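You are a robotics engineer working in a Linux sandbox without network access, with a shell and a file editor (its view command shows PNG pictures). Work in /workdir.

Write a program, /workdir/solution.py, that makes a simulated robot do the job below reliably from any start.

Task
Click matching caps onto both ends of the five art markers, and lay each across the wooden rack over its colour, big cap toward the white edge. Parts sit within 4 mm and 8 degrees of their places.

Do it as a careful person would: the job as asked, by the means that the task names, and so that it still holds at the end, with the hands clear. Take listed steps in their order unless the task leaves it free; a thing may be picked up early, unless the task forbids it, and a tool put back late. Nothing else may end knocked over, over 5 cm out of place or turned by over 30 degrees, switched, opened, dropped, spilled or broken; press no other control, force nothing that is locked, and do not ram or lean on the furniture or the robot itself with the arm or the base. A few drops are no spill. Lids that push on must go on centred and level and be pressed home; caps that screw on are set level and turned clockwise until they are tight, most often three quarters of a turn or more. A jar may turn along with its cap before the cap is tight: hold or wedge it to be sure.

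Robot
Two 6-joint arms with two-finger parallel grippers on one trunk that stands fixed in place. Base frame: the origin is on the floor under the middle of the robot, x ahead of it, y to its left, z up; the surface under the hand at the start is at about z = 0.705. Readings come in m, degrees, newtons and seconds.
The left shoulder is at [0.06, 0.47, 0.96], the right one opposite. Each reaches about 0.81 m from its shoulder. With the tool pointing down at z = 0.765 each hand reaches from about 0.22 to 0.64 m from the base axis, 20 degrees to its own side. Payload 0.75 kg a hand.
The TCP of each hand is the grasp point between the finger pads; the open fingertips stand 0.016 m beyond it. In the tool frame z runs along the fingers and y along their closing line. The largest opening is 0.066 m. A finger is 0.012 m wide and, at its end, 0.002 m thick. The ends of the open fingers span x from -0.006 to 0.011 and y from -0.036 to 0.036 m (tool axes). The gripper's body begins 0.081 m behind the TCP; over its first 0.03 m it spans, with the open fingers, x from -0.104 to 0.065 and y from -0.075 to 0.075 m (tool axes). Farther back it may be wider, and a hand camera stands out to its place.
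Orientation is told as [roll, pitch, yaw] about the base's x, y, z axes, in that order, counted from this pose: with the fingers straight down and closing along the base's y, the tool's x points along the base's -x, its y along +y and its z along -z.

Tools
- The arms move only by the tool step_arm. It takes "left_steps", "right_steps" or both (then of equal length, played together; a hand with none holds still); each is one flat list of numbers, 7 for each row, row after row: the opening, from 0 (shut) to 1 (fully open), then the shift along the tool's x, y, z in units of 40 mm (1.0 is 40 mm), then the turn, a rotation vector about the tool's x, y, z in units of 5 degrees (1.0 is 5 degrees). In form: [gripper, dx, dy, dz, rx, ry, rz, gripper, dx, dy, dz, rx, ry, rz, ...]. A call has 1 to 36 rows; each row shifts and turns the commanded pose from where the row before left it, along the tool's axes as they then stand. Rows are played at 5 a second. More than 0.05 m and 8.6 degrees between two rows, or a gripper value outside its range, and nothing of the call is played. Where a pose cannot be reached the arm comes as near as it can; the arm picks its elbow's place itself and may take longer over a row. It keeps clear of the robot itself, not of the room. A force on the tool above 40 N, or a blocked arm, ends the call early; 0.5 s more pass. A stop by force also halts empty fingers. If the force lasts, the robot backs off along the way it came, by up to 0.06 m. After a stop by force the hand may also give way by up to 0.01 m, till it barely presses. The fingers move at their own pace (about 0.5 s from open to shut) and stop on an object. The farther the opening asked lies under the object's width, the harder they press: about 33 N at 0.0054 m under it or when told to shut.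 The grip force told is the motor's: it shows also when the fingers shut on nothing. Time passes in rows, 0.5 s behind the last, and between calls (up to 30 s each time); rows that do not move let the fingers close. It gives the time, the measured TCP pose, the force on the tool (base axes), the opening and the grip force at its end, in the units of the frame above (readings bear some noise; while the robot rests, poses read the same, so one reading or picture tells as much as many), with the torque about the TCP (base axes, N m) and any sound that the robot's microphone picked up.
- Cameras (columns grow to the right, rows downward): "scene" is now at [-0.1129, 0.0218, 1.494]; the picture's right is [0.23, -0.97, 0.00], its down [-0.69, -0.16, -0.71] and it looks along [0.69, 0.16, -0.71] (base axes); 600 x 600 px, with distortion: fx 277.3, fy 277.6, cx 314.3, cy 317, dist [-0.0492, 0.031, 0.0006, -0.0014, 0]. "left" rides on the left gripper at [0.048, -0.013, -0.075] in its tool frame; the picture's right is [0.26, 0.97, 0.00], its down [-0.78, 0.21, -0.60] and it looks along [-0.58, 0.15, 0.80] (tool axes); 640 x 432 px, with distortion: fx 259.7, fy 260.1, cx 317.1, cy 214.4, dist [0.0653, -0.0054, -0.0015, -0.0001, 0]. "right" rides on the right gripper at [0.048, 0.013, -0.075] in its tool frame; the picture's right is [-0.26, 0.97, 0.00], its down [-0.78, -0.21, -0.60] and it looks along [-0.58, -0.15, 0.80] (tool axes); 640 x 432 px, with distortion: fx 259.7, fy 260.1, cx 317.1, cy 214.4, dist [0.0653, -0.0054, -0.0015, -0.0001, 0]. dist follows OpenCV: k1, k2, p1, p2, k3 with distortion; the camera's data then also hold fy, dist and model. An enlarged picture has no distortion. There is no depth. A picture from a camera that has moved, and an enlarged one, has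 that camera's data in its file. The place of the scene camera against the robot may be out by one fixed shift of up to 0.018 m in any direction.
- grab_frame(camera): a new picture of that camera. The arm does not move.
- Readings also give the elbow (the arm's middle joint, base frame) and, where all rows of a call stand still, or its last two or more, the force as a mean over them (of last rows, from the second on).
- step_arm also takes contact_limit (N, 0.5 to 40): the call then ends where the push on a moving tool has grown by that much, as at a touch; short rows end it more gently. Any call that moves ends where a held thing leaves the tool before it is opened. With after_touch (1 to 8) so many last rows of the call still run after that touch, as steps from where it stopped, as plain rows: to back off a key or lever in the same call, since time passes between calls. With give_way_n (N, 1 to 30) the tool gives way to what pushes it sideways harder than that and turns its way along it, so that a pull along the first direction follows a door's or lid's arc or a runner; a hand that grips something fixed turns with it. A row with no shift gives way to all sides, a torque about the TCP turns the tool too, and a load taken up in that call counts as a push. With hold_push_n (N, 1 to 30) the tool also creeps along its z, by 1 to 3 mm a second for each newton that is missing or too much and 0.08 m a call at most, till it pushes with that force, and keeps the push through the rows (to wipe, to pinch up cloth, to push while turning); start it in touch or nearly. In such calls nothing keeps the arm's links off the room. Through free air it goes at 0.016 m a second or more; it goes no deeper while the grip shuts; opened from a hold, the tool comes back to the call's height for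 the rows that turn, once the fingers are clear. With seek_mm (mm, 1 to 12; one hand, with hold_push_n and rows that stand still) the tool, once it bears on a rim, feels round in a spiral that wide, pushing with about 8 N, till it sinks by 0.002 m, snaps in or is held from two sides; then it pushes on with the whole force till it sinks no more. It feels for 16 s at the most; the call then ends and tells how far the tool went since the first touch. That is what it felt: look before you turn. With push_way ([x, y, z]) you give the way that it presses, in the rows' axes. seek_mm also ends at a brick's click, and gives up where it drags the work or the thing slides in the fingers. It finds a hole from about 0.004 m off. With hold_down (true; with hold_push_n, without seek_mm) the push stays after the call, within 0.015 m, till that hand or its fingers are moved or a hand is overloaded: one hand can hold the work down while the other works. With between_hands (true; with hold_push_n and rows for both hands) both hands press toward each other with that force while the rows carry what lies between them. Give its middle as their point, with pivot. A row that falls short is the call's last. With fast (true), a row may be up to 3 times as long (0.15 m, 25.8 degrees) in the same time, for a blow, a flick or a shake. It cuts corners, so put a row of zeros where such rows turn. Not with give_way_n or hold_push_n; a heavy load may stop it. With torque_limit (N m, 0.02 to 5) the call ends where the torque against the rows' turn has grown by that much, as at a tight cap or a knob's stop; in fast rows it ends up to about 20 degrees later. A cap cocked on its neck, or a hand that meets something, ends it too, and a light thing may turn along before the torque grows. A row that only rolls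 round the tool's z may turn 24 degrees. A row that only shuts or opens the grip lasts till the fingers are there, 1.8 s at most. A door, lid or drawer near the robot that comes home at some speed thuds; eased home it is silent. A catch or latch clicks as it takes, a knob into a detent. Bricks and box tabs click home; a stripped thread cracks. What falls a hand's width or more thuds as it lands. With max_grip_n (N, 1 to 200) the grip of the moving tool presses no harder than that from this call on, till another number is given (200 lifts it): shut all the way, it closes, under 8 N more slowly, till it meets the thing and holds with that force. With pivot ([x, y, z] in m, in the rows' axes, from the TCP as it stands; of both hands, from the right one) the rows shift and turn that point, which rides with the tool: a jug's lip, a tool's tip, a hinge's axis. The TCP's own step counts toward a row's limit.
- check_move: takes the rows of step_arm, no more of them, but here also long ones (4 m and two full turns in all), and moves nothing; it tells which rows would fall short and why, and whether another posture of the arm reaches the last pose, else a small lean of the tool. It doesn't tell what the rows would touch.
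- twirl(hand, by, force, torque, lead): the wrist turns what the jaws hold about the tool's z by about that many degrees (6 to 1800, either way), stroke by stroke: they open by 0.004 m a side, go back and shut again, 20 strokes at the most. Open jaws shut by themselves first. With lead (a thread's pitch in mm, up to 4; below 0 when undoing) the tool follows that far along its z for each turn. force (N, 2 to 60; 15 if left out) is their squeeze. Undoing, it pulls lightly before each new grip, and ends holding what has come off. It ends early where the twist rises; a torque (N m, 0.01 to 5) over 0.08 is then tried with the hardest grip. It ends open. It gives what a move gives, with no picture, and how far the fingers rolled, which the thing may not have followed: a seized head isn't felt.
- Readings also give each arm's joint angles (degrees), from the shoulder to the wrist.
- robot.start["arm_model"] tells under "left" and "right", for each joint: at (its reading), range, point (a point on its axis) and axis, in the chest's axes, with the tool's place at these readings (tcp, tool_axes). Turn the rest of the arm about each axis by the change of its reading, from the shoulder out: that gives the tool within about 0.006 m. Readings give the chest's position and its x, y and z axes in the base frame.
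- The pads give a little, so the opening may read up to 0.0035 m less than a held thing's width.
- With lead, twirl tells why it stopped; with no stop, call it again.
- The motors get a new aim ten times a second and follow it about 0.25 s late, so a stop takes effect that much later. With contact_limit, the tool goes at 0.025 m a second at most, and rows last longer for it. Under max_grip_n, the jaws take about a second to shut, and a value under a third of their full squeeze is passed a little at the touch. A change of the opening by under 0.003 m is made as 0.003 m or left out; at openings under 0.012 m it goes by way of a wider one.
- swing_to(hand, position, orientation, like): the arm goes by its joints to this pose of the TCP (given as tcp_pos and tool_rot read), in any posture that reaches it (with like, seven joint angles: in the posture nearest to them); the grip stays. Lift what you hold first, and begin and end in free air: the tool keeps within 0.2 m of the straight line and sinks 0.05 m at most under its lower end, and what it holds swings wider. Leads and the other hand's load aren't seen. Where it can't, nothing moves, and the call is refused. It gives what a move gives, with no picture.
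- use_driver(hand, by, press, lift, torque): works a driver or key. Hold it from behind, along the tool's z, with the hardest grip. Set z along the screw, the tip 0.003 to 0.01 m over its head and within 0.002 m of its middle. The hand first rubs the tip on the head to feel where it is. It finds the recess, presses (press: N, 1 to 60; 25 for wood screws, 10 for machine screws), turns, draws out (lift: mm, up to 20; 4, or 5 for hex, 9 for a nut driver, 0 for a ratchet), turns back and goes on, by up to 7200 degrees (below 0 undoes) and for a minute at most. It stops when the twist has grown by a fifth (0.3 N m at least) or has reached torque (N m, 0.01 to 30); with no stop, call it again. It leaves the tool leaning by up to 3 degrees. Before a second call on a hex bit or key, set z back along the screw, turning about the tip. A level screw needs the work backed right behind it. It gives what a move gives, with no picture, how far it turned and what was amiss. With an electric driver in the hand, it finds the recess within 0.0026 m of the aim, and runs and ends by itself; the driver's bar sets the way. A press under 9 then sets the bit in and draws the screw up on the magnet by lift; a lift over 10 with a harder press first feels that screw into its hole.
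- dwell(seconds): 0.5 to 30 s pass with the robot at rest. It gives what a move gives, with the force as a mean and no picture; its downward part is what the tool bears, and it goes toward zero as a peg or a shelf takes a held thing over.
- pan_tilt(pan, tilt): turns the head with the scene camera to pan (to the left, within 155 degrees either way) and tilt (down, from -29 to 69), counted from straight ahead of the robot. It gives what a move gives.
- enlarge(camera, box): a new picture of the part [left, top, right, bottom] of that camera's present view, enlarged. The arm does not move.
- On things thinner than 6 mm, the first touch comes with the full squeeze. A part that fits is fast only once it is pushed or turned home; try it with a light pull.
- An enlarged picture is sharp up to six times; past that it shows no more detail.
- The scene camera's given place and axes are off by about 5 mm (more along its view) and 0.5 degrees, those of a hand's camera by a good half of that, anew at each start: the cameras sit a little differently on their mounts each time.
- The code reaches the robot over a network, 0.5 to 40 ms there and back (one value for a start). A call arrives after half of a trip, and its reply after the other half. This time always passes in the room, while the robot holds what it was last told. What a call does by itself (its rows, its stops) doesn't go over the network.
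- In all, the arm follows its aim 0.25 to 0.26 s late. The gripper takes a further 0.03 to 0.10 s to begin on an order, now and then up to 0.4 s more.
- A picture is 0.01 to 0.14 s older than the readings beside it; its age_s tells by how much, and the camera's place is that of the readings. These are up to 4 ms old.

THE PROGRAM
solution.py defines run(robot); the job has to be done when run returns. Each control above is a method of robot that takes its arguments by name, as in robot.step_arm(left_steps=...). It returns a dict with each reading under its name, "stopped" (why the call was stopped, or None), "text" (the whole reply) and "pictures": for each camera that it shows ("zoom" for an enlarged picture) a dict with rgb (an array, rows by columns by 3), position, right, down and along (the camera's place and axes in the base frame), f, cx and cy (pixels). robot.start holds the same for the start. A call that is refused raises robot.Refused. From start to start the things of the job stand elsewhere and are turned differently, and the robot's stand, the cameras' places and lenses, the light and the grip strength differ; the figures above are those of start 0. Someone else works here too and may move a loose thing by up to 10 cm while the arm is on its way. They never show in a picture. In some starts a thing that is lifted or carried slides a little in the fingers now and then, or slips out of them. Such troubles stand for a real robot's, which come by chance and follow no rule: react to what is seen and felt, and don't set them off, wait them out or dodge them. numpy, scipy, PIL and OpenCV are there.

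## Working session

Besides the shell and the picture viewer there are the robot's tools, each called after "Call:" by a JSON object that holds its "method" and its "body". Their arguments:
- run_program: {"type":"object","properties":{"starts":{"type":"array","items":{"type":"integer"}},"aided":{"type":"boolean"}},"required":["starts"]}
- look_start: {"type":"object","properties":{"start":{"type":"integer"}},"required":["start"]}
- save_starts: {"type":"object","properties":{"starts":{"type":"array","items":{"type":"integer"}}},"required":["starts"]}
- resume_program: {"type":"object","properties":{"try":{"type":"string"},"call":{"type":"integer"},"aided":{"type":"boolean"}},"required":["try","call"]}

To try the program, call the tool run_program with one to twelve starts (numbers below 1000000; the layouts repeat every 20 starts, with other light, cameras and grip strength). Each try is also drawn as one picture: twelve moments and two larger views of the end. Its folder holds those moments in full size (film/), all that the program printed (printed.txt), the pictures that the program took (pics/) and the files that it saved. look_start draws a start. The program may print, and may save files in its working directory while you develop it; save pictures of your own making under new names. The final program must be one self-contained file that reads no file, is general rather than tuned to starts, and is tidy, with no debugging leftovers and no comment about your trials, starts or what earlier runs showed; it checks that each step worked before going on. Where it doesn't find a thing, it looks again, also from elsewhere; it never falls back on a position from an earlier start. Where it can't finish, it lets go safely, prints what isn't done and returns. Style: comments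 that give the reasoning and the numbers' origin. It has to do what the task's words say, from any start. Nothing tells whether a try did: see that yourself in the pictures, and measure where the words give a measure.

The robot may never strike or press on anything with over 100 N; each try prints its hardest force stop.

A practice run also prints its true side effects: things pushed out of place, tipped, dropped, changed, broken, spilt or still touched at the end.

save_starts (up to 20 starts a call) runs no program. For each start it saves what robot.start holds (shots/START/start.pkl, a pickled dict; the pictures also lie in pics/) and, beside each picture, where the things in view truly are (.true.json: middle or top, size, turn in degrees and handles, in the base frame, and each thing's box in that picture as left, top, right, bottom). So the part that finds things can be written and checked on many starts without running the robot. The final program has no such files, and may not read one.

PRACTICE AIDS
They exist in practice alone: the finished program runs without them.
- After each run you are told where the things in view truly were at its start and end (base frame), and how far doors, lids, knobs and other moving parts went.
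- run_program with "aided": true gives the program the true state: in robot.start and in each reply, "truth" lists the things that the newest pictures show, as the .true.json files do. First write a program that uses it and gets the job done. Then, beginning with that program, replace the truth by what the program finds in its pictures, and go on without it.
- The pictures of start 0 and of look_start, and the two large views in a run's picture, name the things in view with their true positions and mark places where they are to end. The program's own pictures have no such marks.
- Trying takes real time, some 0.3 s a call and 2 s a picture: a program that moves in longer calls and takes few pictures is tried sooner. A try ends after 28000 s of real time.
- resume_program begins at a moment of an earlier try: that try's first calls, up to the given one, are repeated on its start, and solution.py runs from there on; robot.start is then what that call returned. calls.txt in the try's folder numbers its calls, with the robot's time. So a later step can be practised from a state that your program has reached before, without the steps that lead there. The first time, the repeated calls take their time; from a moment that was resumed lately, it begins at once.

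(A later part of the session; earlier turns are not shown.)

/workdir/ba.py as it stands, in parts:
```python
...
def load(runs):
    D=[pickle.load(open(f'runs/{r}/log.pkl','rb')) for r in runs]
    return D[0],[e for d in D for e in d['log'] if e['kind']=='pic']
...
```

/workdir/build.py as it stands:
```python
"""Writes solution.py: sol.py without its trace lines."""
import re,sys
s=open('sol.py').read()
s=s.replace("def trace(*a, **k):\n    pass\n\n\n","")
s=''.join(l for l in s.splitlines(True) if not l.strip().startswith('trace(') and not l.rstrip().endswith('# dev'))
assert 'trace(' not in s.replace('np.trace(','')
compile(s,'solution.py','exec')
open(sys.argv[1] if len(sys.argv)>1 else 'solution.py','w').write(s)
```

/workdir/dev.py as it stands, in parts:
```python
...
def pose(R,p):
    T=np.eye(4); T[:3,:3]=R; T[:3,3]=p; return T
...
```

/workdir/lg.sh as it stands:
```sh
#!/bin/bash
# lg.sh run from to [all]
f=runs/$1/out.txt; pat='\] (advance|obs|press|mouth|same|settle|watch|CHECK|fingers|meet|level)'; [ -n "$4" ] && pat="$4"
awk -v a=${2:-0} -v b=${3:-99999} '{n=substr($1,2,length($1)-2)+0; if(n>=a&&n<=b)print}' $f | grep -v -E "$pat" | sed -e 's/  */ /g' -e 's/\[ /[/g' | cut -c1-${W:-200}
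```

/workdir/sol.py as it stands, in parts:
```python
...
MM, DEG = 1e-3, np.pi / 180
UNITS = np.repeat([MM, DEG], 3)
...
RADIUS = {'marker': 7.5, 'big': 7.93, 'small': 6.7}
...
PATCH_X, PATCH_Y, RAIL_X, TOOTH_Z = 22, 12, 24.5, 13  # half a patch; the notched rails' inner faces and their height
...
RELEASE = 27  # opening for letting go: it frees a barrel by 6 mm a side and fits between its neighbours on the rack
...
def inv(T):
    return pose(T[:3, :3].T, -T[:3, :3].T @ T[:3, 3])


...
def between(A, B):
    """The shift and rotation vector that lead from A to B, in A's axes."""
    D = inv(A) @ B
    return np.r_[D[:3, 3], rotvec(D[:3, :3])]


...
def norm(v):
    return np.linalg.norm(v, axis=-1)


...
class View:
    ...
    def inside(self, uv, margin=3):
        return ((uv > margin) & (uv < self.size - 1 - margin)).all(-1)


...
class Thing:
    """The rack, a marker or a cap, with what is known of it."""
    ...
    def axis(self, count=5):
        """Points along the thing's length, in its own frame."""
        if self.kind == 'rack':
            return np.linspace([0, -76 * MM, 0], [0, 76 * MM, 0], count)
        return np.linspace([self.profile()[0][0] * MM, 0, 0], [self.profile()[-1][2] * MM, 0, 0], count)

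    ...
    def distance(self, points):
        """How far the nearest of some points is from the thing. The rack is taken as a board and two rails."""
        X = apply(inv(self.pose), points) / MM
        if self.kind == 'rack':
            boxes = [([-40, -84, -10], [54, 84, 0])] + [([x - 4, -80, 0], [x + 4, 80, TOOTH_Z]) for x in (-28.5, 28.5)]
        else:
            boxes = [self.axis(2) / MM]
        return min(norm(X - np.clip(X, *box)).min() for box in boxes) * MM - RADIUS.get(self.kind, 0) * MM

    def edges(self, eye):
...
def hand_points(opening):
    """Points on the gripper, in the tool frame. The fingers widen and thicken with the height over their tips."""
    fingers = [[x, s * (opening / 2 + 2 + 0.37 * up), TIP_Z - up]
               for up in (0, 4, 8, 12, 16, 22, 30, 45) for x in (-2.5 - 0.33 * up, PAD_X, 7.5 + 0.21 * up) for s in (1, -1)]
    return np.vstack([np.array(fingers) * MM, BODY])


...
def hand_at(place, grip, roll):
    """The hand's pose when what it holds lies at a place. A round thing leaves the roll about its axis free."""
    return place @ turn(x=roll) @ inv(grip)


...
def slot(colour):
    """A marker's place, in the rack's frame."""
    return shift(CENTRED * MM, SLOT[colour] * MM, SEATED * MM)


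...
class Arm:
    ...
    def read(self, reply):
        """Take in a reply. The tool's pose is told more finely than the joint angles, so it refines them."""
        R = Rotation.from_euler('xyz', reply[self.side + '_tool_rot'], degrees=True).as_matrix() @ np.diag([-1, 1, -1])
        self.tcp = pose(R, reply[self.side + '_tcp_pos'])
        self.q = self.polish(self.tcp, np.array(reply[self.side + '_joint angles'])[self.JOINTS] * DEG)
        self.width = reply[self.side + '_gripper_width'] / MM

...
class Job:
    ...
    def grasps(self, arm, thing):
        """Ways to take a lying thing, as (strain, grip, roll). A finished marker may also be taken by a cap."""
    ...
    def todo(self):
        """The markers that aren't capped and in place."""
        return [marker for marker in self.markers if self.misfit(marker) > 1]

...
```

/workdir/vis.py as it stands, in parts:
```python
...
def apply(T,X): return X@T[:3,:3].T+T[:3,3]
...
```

```bash
cd /workdir && bash lg.sh 038_start306 280 400 '\] (same|fit)' | cut -c1-200 | head -120; ls runs/038_start306; tail -50 runs/038_start306/printed.txt | cut -c1-250
```

```text
[283] obs right [-0.08 0.12 -0.18 0.03 0. 0.06] <big blue cap> [0.34 0.05 0.35 1.58 0.5 ] r52/59 hits 270 308
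[287] FAULT drop big blue cap [0.47 -0.07 0.82]
[288] SOUND thud
[290] PRINT the big blue cap is not in the hand: looking again
[303] stances 0.81 0.55
[303] locate red marker [0.33 0.16 0.14 0.12 0.13 0.18 0.18 0.05 0.05] False [434.3 318.11 721.49] moved [0.04 0.07 0. -0. 0. 0.07]
[303] locate yellow marker [0.56 0.26 0.51 0.07 0.06] True [340.42 313.62 721.5 ] moved [0.08 0.01 0. 0. 0.01 -0.01]
[303] locate green marker [0.65 0.42 0.6 ] True [280.5 298.63 721.49] moved [0. -0.02 -0. -0. -0. -0.01]
[303] locate big blue cap [0.05 0.2 1. 0.14] True [461.05 -18.23 719.39] moved [45.75 -144.5 -2.56 -1.26 -1.19 -98.31]
[303] locate small blue cap [0.73 0.7 0.26 0.05] True [422.7 -181.12 720.69] moved [-0.1 -0. -0. -0. 0. 0.05]
[303] CHECKPOINT
[303] misfit [inf inf inf inf 0.21]
[307] obs right [-0.96 0.81 -0.14 -0.19 0.07 -0.09] hits 632 789
[307] sight big blue cap 1.0 [0. 0. 0. 0. 0. 0.]
[307] mouth big blue cap False 0.15
[310] obs right [-0.23 -0.2 -0.27 -0. 0.12 0.01] hits 639 809
[310] sight big blue cap 1.0 [0. 0. 0. 0. 0. 0.]
[310] plan big blue cap right 4.6 tilt -15 way 1 roll -5
[314] obs right [-0.66 0.06 0.59 -0.03 0.02 -0.01] hits 407 519
[314] sight big blue cap 1.0 [0. 0. 0. 0. 0. 0.]
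[314] mouth small yellow cap True 1.06
[321] settle right 5 [-3.15 2.14 -3.46] [-0.92 -1.06 0.15]
[321] PRINT the right hand does not get to its place: looking again
[334] stances 0.82 0.55
[334] locate red marker [0.34 0.15 0.12 0.12 0.12 0.18 0.19 0.05 0.05] False [434.31 318.19 721.49] moved [-0.04 0.08 0. -0. 0. 0.07]
[334] locate yellow marker [0.59 0.37 0.53 0.07 0.07 0.13 0.13] True [340.44 313.69 721.5 ] moved [-0.07 0.03 0. -0. 0.01 0.01]
[334] locate green marker [0.67 0.41 0.62] True [280.54 298.69 721.49] moved [-0.06 0.04 -0. 0. -0. 0.01]
[334] locate big blue cap [1.05] True [458.12 -14.19 722.55] moved [-0.91 -4.23 -1.92 0. 3.89 0.11]
[334] locate small blue cap [0.72 0.7 0.26] True [422.77 -181.08 720.68] moved [-0.03 0.08 -0. -0. 0. 0.02]
[334] lay_down blue marker 526 0.10780223327625307 0.0 (array([0.38, 0.19, 0.72]), array([1., 0.]))
[336] FAULT drop blue marker [0.38 0.19 0.79]
[339] PRINT the blue marker is not in the hand: looking again
[351] stances 0.81 0.55
[351] locate red marker [0.66 0.41 0.61] True [434.26 318.21 721.49] moved [-0.06 0.02 0. -0. 0. 0. ]
[351] locate green marker [0.68 0.41 0.63] True [280.55 298.69 721.49] moved [-0. 0.01 -0. -0. 0. 0.01]
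[351] locate blue marker [0.05 0.76 0.61] True [384.13 188.52 718.44] moved [107.29 -113.15 -3.1 0.33 -0.31 85.77]
[351] CHECKPOINT
[351] misfit [inf inf inf inf 0.19]
[355] obs left [0.16 -0.03 -0.7 -0.2 0.04 -0.15] hits 421 591
[355] sight blue marker 0.8 [0. 0. 0. 0. 0. 0.]
[355] plan blue marker left 2.2 tilt -25 way -1 roll 0
[359] obs left [-0.45 0.42 -0.43 -0. -0.02 0.11] hits 233 385
[359] sight blue marker 0.81 [0. 0. 0. 0. 0. 0.]
[362] settle left 2 [0.41 -0.85 -0.6 ] [0.03 -0.03 -0.2 ]
[366] obs left [-0.01 0.16 -0.65 0.16 0.11 -0.08] <blue marker> [-0.33 0.07 0.07 0.05 0.02] l136/162 hits 430 657
[366] FAULT moved big blue cap 30 [-16.81 24.85 -0.21 -0. -0. -16.16]
[372] obs right [0.07 0.85 -0.18 0.09 0.06 0.02] hits 533 757
[372] sight big blue cap 0.0 [-5.89 -0.74 -7.69 0. 0. 0. ]
[372] PRINT the big blue cap is not where it was: looking again
[385] stances 0.82 0.55
[385] locate red marker [0.55 0.35 0.5 0.11 0.12 0.1 0.09 0.18 0.19] True [434.26 318.29 721.49] moved [-0.08 0. -0. -0. -0.02 -0.03]
[385] locate yellow marker [0.63 0.4 0.58] True [340.44 313.77 721.5 ] moved [-0. 0. -0. 0. -0. 0.]
[385] locate green marker [0.63 0.39 0.59 0.06 0.05 0.18 0.17] True [280.53 298.68 721.49] moved [0.01 -0.01 -0. 0. -0. 0.01]
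[385] locate big blue cap [-0.2 0.26 0.99 0.12] True [461.68 -14.31 717.89] moved [21.12 -19.46 -2.46 -1.12 -0.17 -163.98]
[385] CHECKPOINT
[385] misfit [inf inf inf inf 0.19]
[389] obs right [-0.45 -0.22 -0.13 -0.09 0.04 0.01] hits 588 717
[389] sight big blue cap 1.0 [0. 0. 0. 0. 0. 0.]
[389] mouth big blue cap False 0.17
[392] obs right [0.08 -0.13 -0.33 -0.07 0.09 -0.03] hits 616 767
[392] sight big blue cap 1.0 [0. 0. 0. 0. 0. 0.]
[392] plan big blue cap right 4.6 tilt -15 way 1 roll -5
[396] obs right [-0.22 -0.24 0.7 -0.01 0.06 -0.03] hits 384 492
[396] sight big blue cap 1.0 [0. 0. 0. 0. 0. 0.]
calls.txt
ck1028.pkl
ck1125.pkl
ck1171.pkl
ck1260.pkl
ck1294.pkl
ck1334.pkl
ck1377.pkl
ck1405.pkl
ck1446.pkl
ck165.pkl
ck197.pkl
ck215.pkl
ck252.pkl
ck303.pkl
ck351.pkl
ck385.pkl
ck430.pkl
ck470.pkl
ck498.pkl
ck529.pkl
ck664.pkl
ck778.pkl
ck818.pkl
ck834.pkl
ck9.pkl
ck997.pkl
film.png
fits
log.pkl
out.txt
printed.txt
solution.py
the rack is not where it was: looking again
the rack is not where it was: looking again
the purple marker is not where it was: looking again
the big blue cap is not in the hand: looking again
the right hand does not get to its place: looking again
the blue marker is not in the hand: looking again
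the big blue cap is not where it was: looking again
the right hand does not get to its place: looking again
the right hand does not get to its place: looking again
the right hand does not get to its place: looking again
the big blue cap is not where it was: looking again
the small green cap is not where it was: looking again
the green marker is not in the hand: looking again
the yellow marker is not where it was: looking again
the left hand does not get to its place: looking again
the small red cap is not in the hand: looking again
the small red cap is not in the hand: looking again
the red marker is not in the hand: looking again
the big blue cap is not where it was: looking again
the big blue cap is not where it was: looking again
the big blue cap is not where it was: looking again
the big blue cap is not where it was: looking again
the big blue cap is not where it was: looking again
todo ['blue marker'] []
```

```bash
cd /workdir && cat dbg.py | head -150; cat stub_fault.py; cat mkres.py; cat ev.py | head -60
```

```text
import sol, pickle, cv2, numpy as np, os, time
from sol import *
np.set_printoptions(precision=2,suppress=True,linewidth=250)
class Dbg:
    def __init__(s,draw=True):
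        s.out=open('out.txt','w'); s.log=[]; s.n=0; s.npic=0; s.draw=draw; os.makedirs('fits',exist_ok=True); sol.trace=s; sol.print=lambda *a:(s.p('PRINT',*a),print(*a))
    def p(s,*a): print(f'[{s.n}]',*a,file=s.out,flush=True)
    def __call__(s,kind,*a):
        if kind=='call':
            j,c=a; s.n+=1; r=j.reply
            s.log.append(dict(n=s.n,kind='call',r={k:v for k,v in r.items() if k not in('pictures','truth')},aim={x.side:x.aim.copy() for x in j.arms},q={x.side:x.q.copy() for x in j.arms}))
            if r['stopped']: s.p('STOPPED',r['stopped'],extra(r))
            for k in r:
                if k=='heard': s.p('SOUND',r[k])
        elif kind=='picture':
            j,cam,pic,r=a; s.n+=1
            s.log.append(dict(n=s.n,kind='pic',cam=cam,pic={k:v for k,v in pic.items() if k!='rgb'},truth=r.get('truth'),hand={x.side:x.hand() for x in j.arms},eye={x.side:x.eye for x in j.arms},grip={x.side:x.grip for x in j.arms}))
        elif kind=='settle': s.p('settle',a[0].side,a[1],a[2][:3]/MM,a[2][3:]/DEG)
        elif kind=='observe':
            f,part,shapes,owners=a; sd=np.sqrt(np.diag(f.cov)); o=[]
            for k,sl in part.items():
                n=sl.stop-sl.start; u=np.r_[[MM]*3,[DEG]*3][:n]
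                if isinstance(k,Arm): o.append(f'{k.side} {f.x[sl]/u} ')
                if n==5: o.append(f'<{k}> {f.x[sl]/u} '+' '.join(f'{sh[0].camera[0]}{h}/{t}' for sh,w,h,t in zip(shapes,owners,f.hits,f.tried) if w is k))
            s.p('obs',*o,'hits',f.hits.sum(),f.tried.sum())
        elif kind=='checkpoint': s.check(a[0]); s.p('misfit',np.array([a[0].misfit(m) for m in a[0].markers]))
        elif kind=='locate':
            j,t,sh,at=a
            if at is None: s.p('locate',t,'NONE')
            else:
                mv=None if t.pose is None else between(t.pose,at)/UNITS
                s.p('locate' if (mv is None or len(sh)>1 or abs(mv).max()>4 or not t.seen) else 'same',t,np.round(sh,2),t.seen,at[:3,3]/MM,'moved',mv)
        elif kind=='fit':
            if s.draw and len(a[0])>1 and len(a[3].x)!=6: s.drawn=1; draw(f'fits/{s.n:03d}',*a)
        else: s.p(kind,*a)
    def check(s,job):
        r=job.robot; job.robot=None; pickle.dump(job,open(f'ck{s.n}.pkl','wb')); job.robot=r; s.p('CHECKPOINT')
    def resume(s,robot,run,n):
        j=pickle.load(open(f'/workdir/runs/{run}/ck{n}.pkl','rb')); j.robot=robot; s.n=n; return j
    def save(s,job): pickle.dump(dict(log=s.log,arms=job.arms,lying=job.lying(),head=job.head),open('log.pkl','wb'))
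def draw(name,shapes,Ts,found,fit=None,sc=1.5):
    views=list({id(x[0]):x[0] for x in shapes}.values())
    for k,v in enumerate(views):
        im=cv2.resize(v.raw[...,::-1],None,fx=sc,fy=sc,interpolation=cv2.INTER_CUBIC).copy()
        for (vv,ed,col),T,f in zip(shapes,Ts,found):
            if vv is not v: continue
            X=apply(T,ed(inv(T)[:3,3])[:,:3])
            for p in v.pixel(X[X[:,2]>0.02]):
                if np.abs(p).max()<5000: cv2.circle(im,tuple(np.round((p+.5)*sc-.5).astype(int)),1,(255,255,0),-1)
            for p in f[1]: cv2.circle(im,tuple(np.round((p+.5)*sc-.5).astype(int)),1,(0,0,255) if col!='red' else (0,255,255),-1)
        cv2.imwrite(name+('' if k==0 else f'_{k}')+'.jpg',im,[1,90])
def true_things(truth):
    tr={t['name']:t for t in truth}; out=[]
    def ly(t,yaw,z): return pose(rot([0,0,yaw*DEG]),[*t['centre'][:2],z])
    for c in HUE:
        t=tr.get(f'{c} art marker')
        if t: out.append(Thing('marker',c,ly(t,t['yaw']-5+180,.7215)@shift(-0.0175)))
        for k in('big','small'):
            t=tr.get(f'{k} {c} art marker cap')
            if t: out.append(Thing(k,c,ly(t,t['yaw']+(180 if k=='small' else 0),MAT+(.008 if k=='big' else .007))))
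    t=tr['wooden marker rack']; out.append(Thing('rack',None,ly(t,t['yaw'],.724)@shift(-.007)))
    return out

import json
def load_pic(f):
    p=json.load(open(f[:-4]+'.json')); p['rgb']=cv2.imread(f)[...,::-1].copy(); return p

def rel(j,kind=None):
    L,R=j.arms; kind=R.holds.kind; M=L.hand()@L.grip@turn(z=(kind=='small')*np.pi); C=R.hand()@R.grip@shift(HALF[kind]*MM)@turn(z=np.pi)
    p=apply(inv(M),C[:3,3]); a=M[:3,:3].T@C[:3,0]; B=R.hand()[:3,:3].T@M[:3,:3]
    return f'x {p[0]/MM:.1f} lat {(B@[0,p[1],p[2]])[1:]/MM} ang {(B@[0,a[1],a[2]])[1:]/DEG} gL {L.grip[:3,3]/MM} gR {R.grip[:3,3]/MM} pitch {L.grip[2,0]/DEG:.1f} {R.grip[2,0]/DEG:.1f}'
def extra(r): return [l for l in r['text'].split('\n') if not l.startswith(('left','right','chest','head','clock'))]

import glob
class Replay:
    """Feeds the logged replies of a run up to call N, then goes on with the live robot (if any)."""
    def __init__(s,robot,run,n0,N):
        s.live,s.n,s.N=robot,n0,N
        s.log={e['n']:e for e in pickle.load(open(f'/workdir/runs/{run}/log.pkl','rb'))['log']}
        pn=[n for n,e in s.log.items() if e['kind']=='pic']
        F=[f for f in sorted(glob.glob(f'/workdir/runs/{run}/pics/*.png'),key=lambda f:int(f.split('/')[-1].split('_')[0])) if not f.split('/')[-1].startswith('000')]
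        s.files=dict(zip(pn,F[len(F)-len(pn):])); s.Refused=robot.Refused if robot else KeyError
    def __getattr__(s,name):
        def f(**k):
            s.n+=1
            if s.n>s.N:
                if s.live is None: raise StopIteration
                return getattr(s.live,name)(**k)
            e=s.log[s.n]
            assert (e['kind']=='pic')==(name in('enlarge','grab_frame')),(s.n,name)
            if e['kind']=='call': return e['r']
            return {'pictures':{'x':{**e['pic'],'rgb':cv2.imread(s.files[s.n])[...,::-1].copy()}},'truth':e['truth']}
        return f
def replay(d,robot,run,N):
    n0=max(n for n in (int(f.split('/ck')[-1][:-4]) for f in glob.glob(f'/workdir/runs/{run}/ck*.pkl')) if n<=N)
    return d.resume(Replay(robot,run,n0,N),run,n0)
class Done(Exception): pass
import sys; sys.path.insert(0,'/workdir')
from dbg import *
def run(robot):
    d=Dbg(); j=Job(robot); rng=np.random.default_rng(int(abs(robot.start['left_tcp_pos'][0])*1e4)+SEED)
    travel,fetch,hover=Job.travel,Job.fetch,Job.hover
    def displace(self,t):
        for _ in range(200):
            a=rng.uniform(0,6.28); r=rng.choice([.008,.015,.03,.06,.1]); P=shift(r*np.cos(a),r*np.sin(a))@t.pose@turn(z=rng.uniform(-25,25)*DEG)
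            pts=apply(P,t.axis(15))
            if min(o.distance(pts) for o in self.lying() if o is not t)>(.05 if t is self.rack else .016):
                d.p('FAULT moved',t,round(r*1000),between(t.pose,P)/UNITS); t.pose=P; return
    def fetch2(self,arm,thing,*a):
        if rng.random()<P_MOVE: displace(self,thing)
        return fetch(self,arm,thing,*a)
    shelve=Job.shelve
    def shelve2(self,arm):
        if not self.rack.has and rng.random()<P_RACK: displace(self,self.rack)
        return shelve(self,arm)
    def travel2(self,hands):
        travel(self,hands)
        for arm in hands:
            if arm.holds and arm.holds is not self.other(arm).holds:
                u=rng.random()
                if u<P_DROP:
                    d.p('FAULT drop',arm.holds,apply(arm.hand()@arm.grip,np.zeros(3)))
                    for g in (.33,0): self.call('step_arm',**{arm.side+'_steps':[g,0,0,0,0,0,0]*3})
                elif u<P_DROP+P_SLIDE:
                    v=[rng.choice([-1,1])*rng.uniform(2,7)*MM,0,rng.uniform(-1,1)*MM,rng.uniform(-10,10)*DEG,0]
                    d.p('FAULT slide',arm.holds,np.array(v)/[MM,MM,MM,DEG,DEG]); arm.grip=nudged(arm.grip,v)
    Job.travel,Job.fetch,Job.shelve=travel2,fetch2,shelve2
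    try:
        j.begin()
        ck=d.check
        def check(job):
            ck(job)
            if d.n>1700: raise Done
        d.check=check
        j.work(); print('todo',[str(m) for m in j.todo()],[(str(m),m.slack) for m in j.markers if m.slack])
    except Done: print('CAPPED')
    finally: d.save(j)
SEED,P_MOVE,P_RACK,P_DROP,P_SLIDE=0,.2,.5,.06,.15
# mkres.py run N : solution.py that replays a run's log up to call N and goes on live
import sys
run,N=sys.argv[1],int(sys.argv[2]); cap=int(sys.argv[3]) if len(sys.argv)>3 else N+400
open('solution.py','w').write(f'''import sys; sys.path.insert(0,'/workdir')
from dbg import *
def run(robot):
    d=Dbg(); j=replay(d,robot,'{run}',{N}); ck=d.check; sv=Job.survey; first=[1]
    def survey(self):
        if first: first.pop()
        else: sv(self)
    Job.survey=survey
    def check(job):
        ck(job)
        if d.n>{cap}: raise Done
    d.check=check
    try:
        j.work(); print('todo',[str(m) for m in j.todo()],[(str(m),m.slack) for m in j.markers if m.slack])
    except Done: print('CAPPED')
    finally: d.save(j)
''')
# placement errors and rack moves from the logged truth
import sys,glob,re
from dbg import *
def errs(tr):
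    r=tr['wooden marker rack']; R=pose(rot([0,0,r['yaw']*DEG]),r['centre'])@shift(-.007); out={}
    for c in HUE:
        b,s=tr.get(f'big {c} art marker cap'),tr.get(f'small {c} art marker cap')
        if not(b and s): continue
        b,s=(apply(inv(R),np.array(t['centre']))/MM for t in (b,s)); L=norm(b-s); m=s+(b-s)*60/123.2
        out[c]=(m[0],m[1]-SLOT[c],m[2],np.arctan2((b-s)[1],(b-s)[0])/DEG,L)
    return R,out
if __name__=='__main__':
  for f in sorted(glob.glob(f'runs/{sys.argv[1]}*/log.pkl')):
    log=pickle.load(open(f,'rb'))['log']; tr={}; T={}
    for e in log:
        if e['kind']=='pic' and e['truth']: tr={**tr,**{t['name']:t for t in e['truth']}}; T[e['n']]=tr
    txt=open(f.replace('log.pkl','out.txt')).read(); cks=[int(x) for x in re.findall(r'\[(\d+)\] CHECKPOINT',txt)]; print(f.split('/')[1])
    for m in re.finditer(r'\[(\d+)\] shelve (\w+) ([\d.]+) ([-\d.]+)',txt):
        n=int(m[1]); nx=min([k for k in cks if k>n],default=None)
        if nx is None or 'looking again' in ''.join(l for l in txt.split('\n') if l[:1]=='[' and l[1].isdigit() and n<=int(l[1:l.index(']')])<nx): continue
        a=T[min(k for k in T if k>n)]; b=T[max(k for k in T if k<=nx)]; (Ra,ea),(Rb,eb)=errs(a),errs(b)
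        e=[e for e in log if e['kind']=='pic' and e['n']>n][0]; g=e['grip'][m[2]]
        new=[c for c in eb if abs(eb[c][2]-12)<4 and not(c in ea and abs(ea[c][2]-12)<4)]
        print(f'  {n} {m[2][0]} strain {float(m[3]):.1f} roll {float(m[4]):.0f} tilt {np.arcsin(g[2,0])/DEG:.0f} gx {g[0,3]/MM:.0f} rack',(between(Ra,Rb)/UNITS)[[0,1,5]].round(0),[(c,np.round(eb[c],1).tolist()) for c in new])
    print('  end',{c:np.round(v,1)[[0,1,3]].tolist() for c,v in errs(tr)[1].items()})
```

```bash
cd /workdir && cat > sd.py <<'EOF'
from dbg import *
import glob
old=Thing.distance
def signed(self, points):
    X = apply(inv(self.pose), points) / MM
    if self.kind == 'rack':
        boxes = [([-40, -84, -10], [54, 84, 0])] + [([x - 4, -80, 0], [x + 4, 80, TOOTH_Z]) for x in (-28.5, 28.5)]
    else:
        boxes = [self.axis(2) / MM]
    out = np.array([np.maximum(low - X, X - high) for low, high in boxes])
    return (norm(np.maximum(out, 0)) + np.minimum(out.max(2), 0)).min() * MM - RADIUS.get(self.kind, 0) * MM
for n in (303,385,430):
    j=pickle.load(open(f'runs/038_start306/ck{n}.pkl','rb')); cap=j.caps['big','blue']
    print(n,'cap in rack',between(j.rack.pose,cap.pose)/UNITS)
    for f in (old,signed):
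        Thing.distance=f
        for st,g,r in j.grasps(j.right,cap)[:3]:
            pts=apply(hand_at(cap.pose,g,r),hand_points(2*RADIUS['big']+10))
            print('  ',f.__name__,round(st,1),'tilt',round(np.arcsin(g[2,0])/DEG),'roll',round(r/DEG),'gap',round(signed(j.rack,pts)/MM,1))
# effect on the berths really used
for f in sorted(glob.glob('runs/037*/log.pkl')):
    run=f.split('/')[1]; txt=open(f'runs/{run}/out.txt').read(); import re
    log=pickle.load(open(f,'rb'))['log']; cks=[int(x) for x in re.findall(r'\[(\d+)\] CHECKPOINT',txt)]
    o=[]
    for m in re.finditer(r'\[(\d+)\] shelve (\w+) ([\d.]+) ([-\d.]+)',txt):
        n=int(m[1]); k=max(c for c in cks if c<=n); j=pickle.load(open(f'runs/{run}/ck{k}.pkl','rb'))
        mk=max([x for x in j.todo()],key=j.urgency); e=[e for e in log if e['kind']=='pic' and e['n']>n][0]; g=e['grip'][m[2]]
        pts=apply(hand_at(j.rack.pose@slot(mk.colour),g,float(m[4])*DEG),hand_points(RELEASE))
        o.append((float(m[3]).__round__(1),round(signed(j.rack,pts)/MM,1)))
    print(run,o)
EOF
python3 sd.py
```

```text
303 cap in rack [-49.99  60.22  -4.6   -1.15  -1.25 -90.07]
   distance 4.4 tilt 10 roll 5 gap -4.6
   distance 4.5 tilt 15 roll 5 gap -4.3
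   distance 4.7 tilt 20 roll 0 gap -4.7
   signed 8.9 tilt -10 roll 30 gap 0.8
   signed 9.1 tilt -5 roll 30 gap 0.8
   signed 9.2 tilt 25 roll 30 gap 0.6
385 cap in rack [-49.38  61.68  -6.11  -1.2   -1.34 -89.62]
   distance 4.5 tilt 10 roll 5 gap -4.9
   distance 4.6 tilt 15 roll 5 gap -4.2
   distance 4.8 tilt 20 roll 0 gap -4.4
   signed 11.7 tilt -10 roll 30 gap -0.7
   signed 11.8 tilt -5 roll 30 gap -0.7
   signed 12.7 tilt 0 roll 30 gap -0.9
430 cap in rack [-51.88  66.78  -1.8   -0.56   0.41  90.38]
   distance 4.6 tilt -15 roll -5 gap -3.4
   distance 4.7 tilt -10 roll -5 gap -3.5
   distance 4.8 tilt -20 roll -5 gap -3.4
   signed 5.2 tilt -5 roll -25 gap 1.5
   signed 5.3 tilt 0 roll -25 gap 1.5
   signed 5.4 tilt -10 roll -25 gap 1.5
037_start202 [(0.1, np.float64(6.8)), (0.0, np.float64(7.1)), (0.0, np.float64(9.4)), (0.0, np.float64(6.7)), (0.0, np.float64(8.3))]
037_start203 [(0.0, np.float64(7.2)), (0.0, np.float64(8.3)), (0.0, np.float64(7.4)), (0.0, np.float64(6.9)), (0.0, np.float64(6.6))]
037_start204 [(1.1, np.float64(18.3)), (0.5, np.float64(18.4)), (0.8, np.float64(4.5)), (0.3, np.float64(6.0)), (0.3, np.float64(4.5))]
037_start205 [(3.0, np.float64(3.4)), (0.3, np.float64(19.1)), (0.9, np.float64(4.6)), (0.5, np.float64(6.0)), (0.3, np.float64(5.4)), (0.2, np.float64(6.0))]
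037_start210 [(0.0, np.float64(17.7)), (0.2, np.float64(7.4)), (0.1, np.float64(7.5)), (0.0, np.float64(7.2)), (0.0, np.float64(7.7))]
037_start211 [(0.0, np.float64(19.3)), (0.1, np.float64(18.1)), (0.9, np.float64(17.3)), (1.8, np.float64(9.5)), (0.7, np.float64(6.8)), (0.6, np.float64(9.0))]
037_start218 [(0.2, np.float64(6.1)), (0.0, np.float64(6.8)), (0.0, np.float64(7.2)), (0.0, np.float64(6.3)), (0.0, np.float64(7.6))]
037_start219 [(1.2, np.float64(4.9)), (0.8, np.float64(4.6)), (0.0, np.float64(6.4)), (0.1, np.float64(5.9)), (0.0, np.float64(7.3))]
```

```bash
cd /workdir && python3 - <<'EOF'
s=open('sol.py').read()
a='''        """How far the nearest of some points is from the thing. The rack is taken as a board and two rails."""'''
b='''        """How far the nearest of some points is from the thing, below 0 if inside. The rack is a board and two rails."""'''
assert s.count(a)==1; s=s.replace(a,b)
a='''        return min(norm(X - np.clip(X, *box)).min() for box in boxes) * MM - RADIUS.get(self.kind, 0) * MM
'''
b='''        beyond = np.array([np.maximum(low - X, X - high) for low, high in boxes])
        return ((norm(np.maximum(beyond, 0)) + np.minimum(beyond.max(2), 0)).min() - RADIUS.get(self.kind, 0)) * MM
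'''
assert s.count(a)==1; s=s.replace(a,b)
open('sol.py','w').write(s)
EOF
cp sol.py old/sol_e19.py && python3 sd.py | head -7 && python3 build.py && cp solution.py old/solution_f2.py && wc -l solution.py && grep -n -E 'trace|# dev|open\(|pickle|truth' solution.py; python3 -m pyflakes solution.py 2>&1 | head; df -h /workdir | tail -1
```

```text
303 cap in rack [-49.99  60.22  -4.6   -1.15  -1.25 -90.07]
   distance 8.9 tilt -10 roll 30 gap 0.8
   distance 9.1 tilt -5 roll 30 gap 0.8
   distance 9.2 tilt 25 roll 30 gap 0.6
   signed 8.9 tilt -10 roll 30 gap 0.8
   signed 9.1 tilt -5 roll 30 gap 0.8
   signed 9.2 tilt 25 roll 30 gap 0.6
1779 solution.py
1167:        if len(views) == 1 and np.trace(blocks[arms[0]][:3, :3]) > (6 * MM) ** 2:
python3.13: No module named pyflakes
/dev/vda        252G  4.6G   77G   6% /
```

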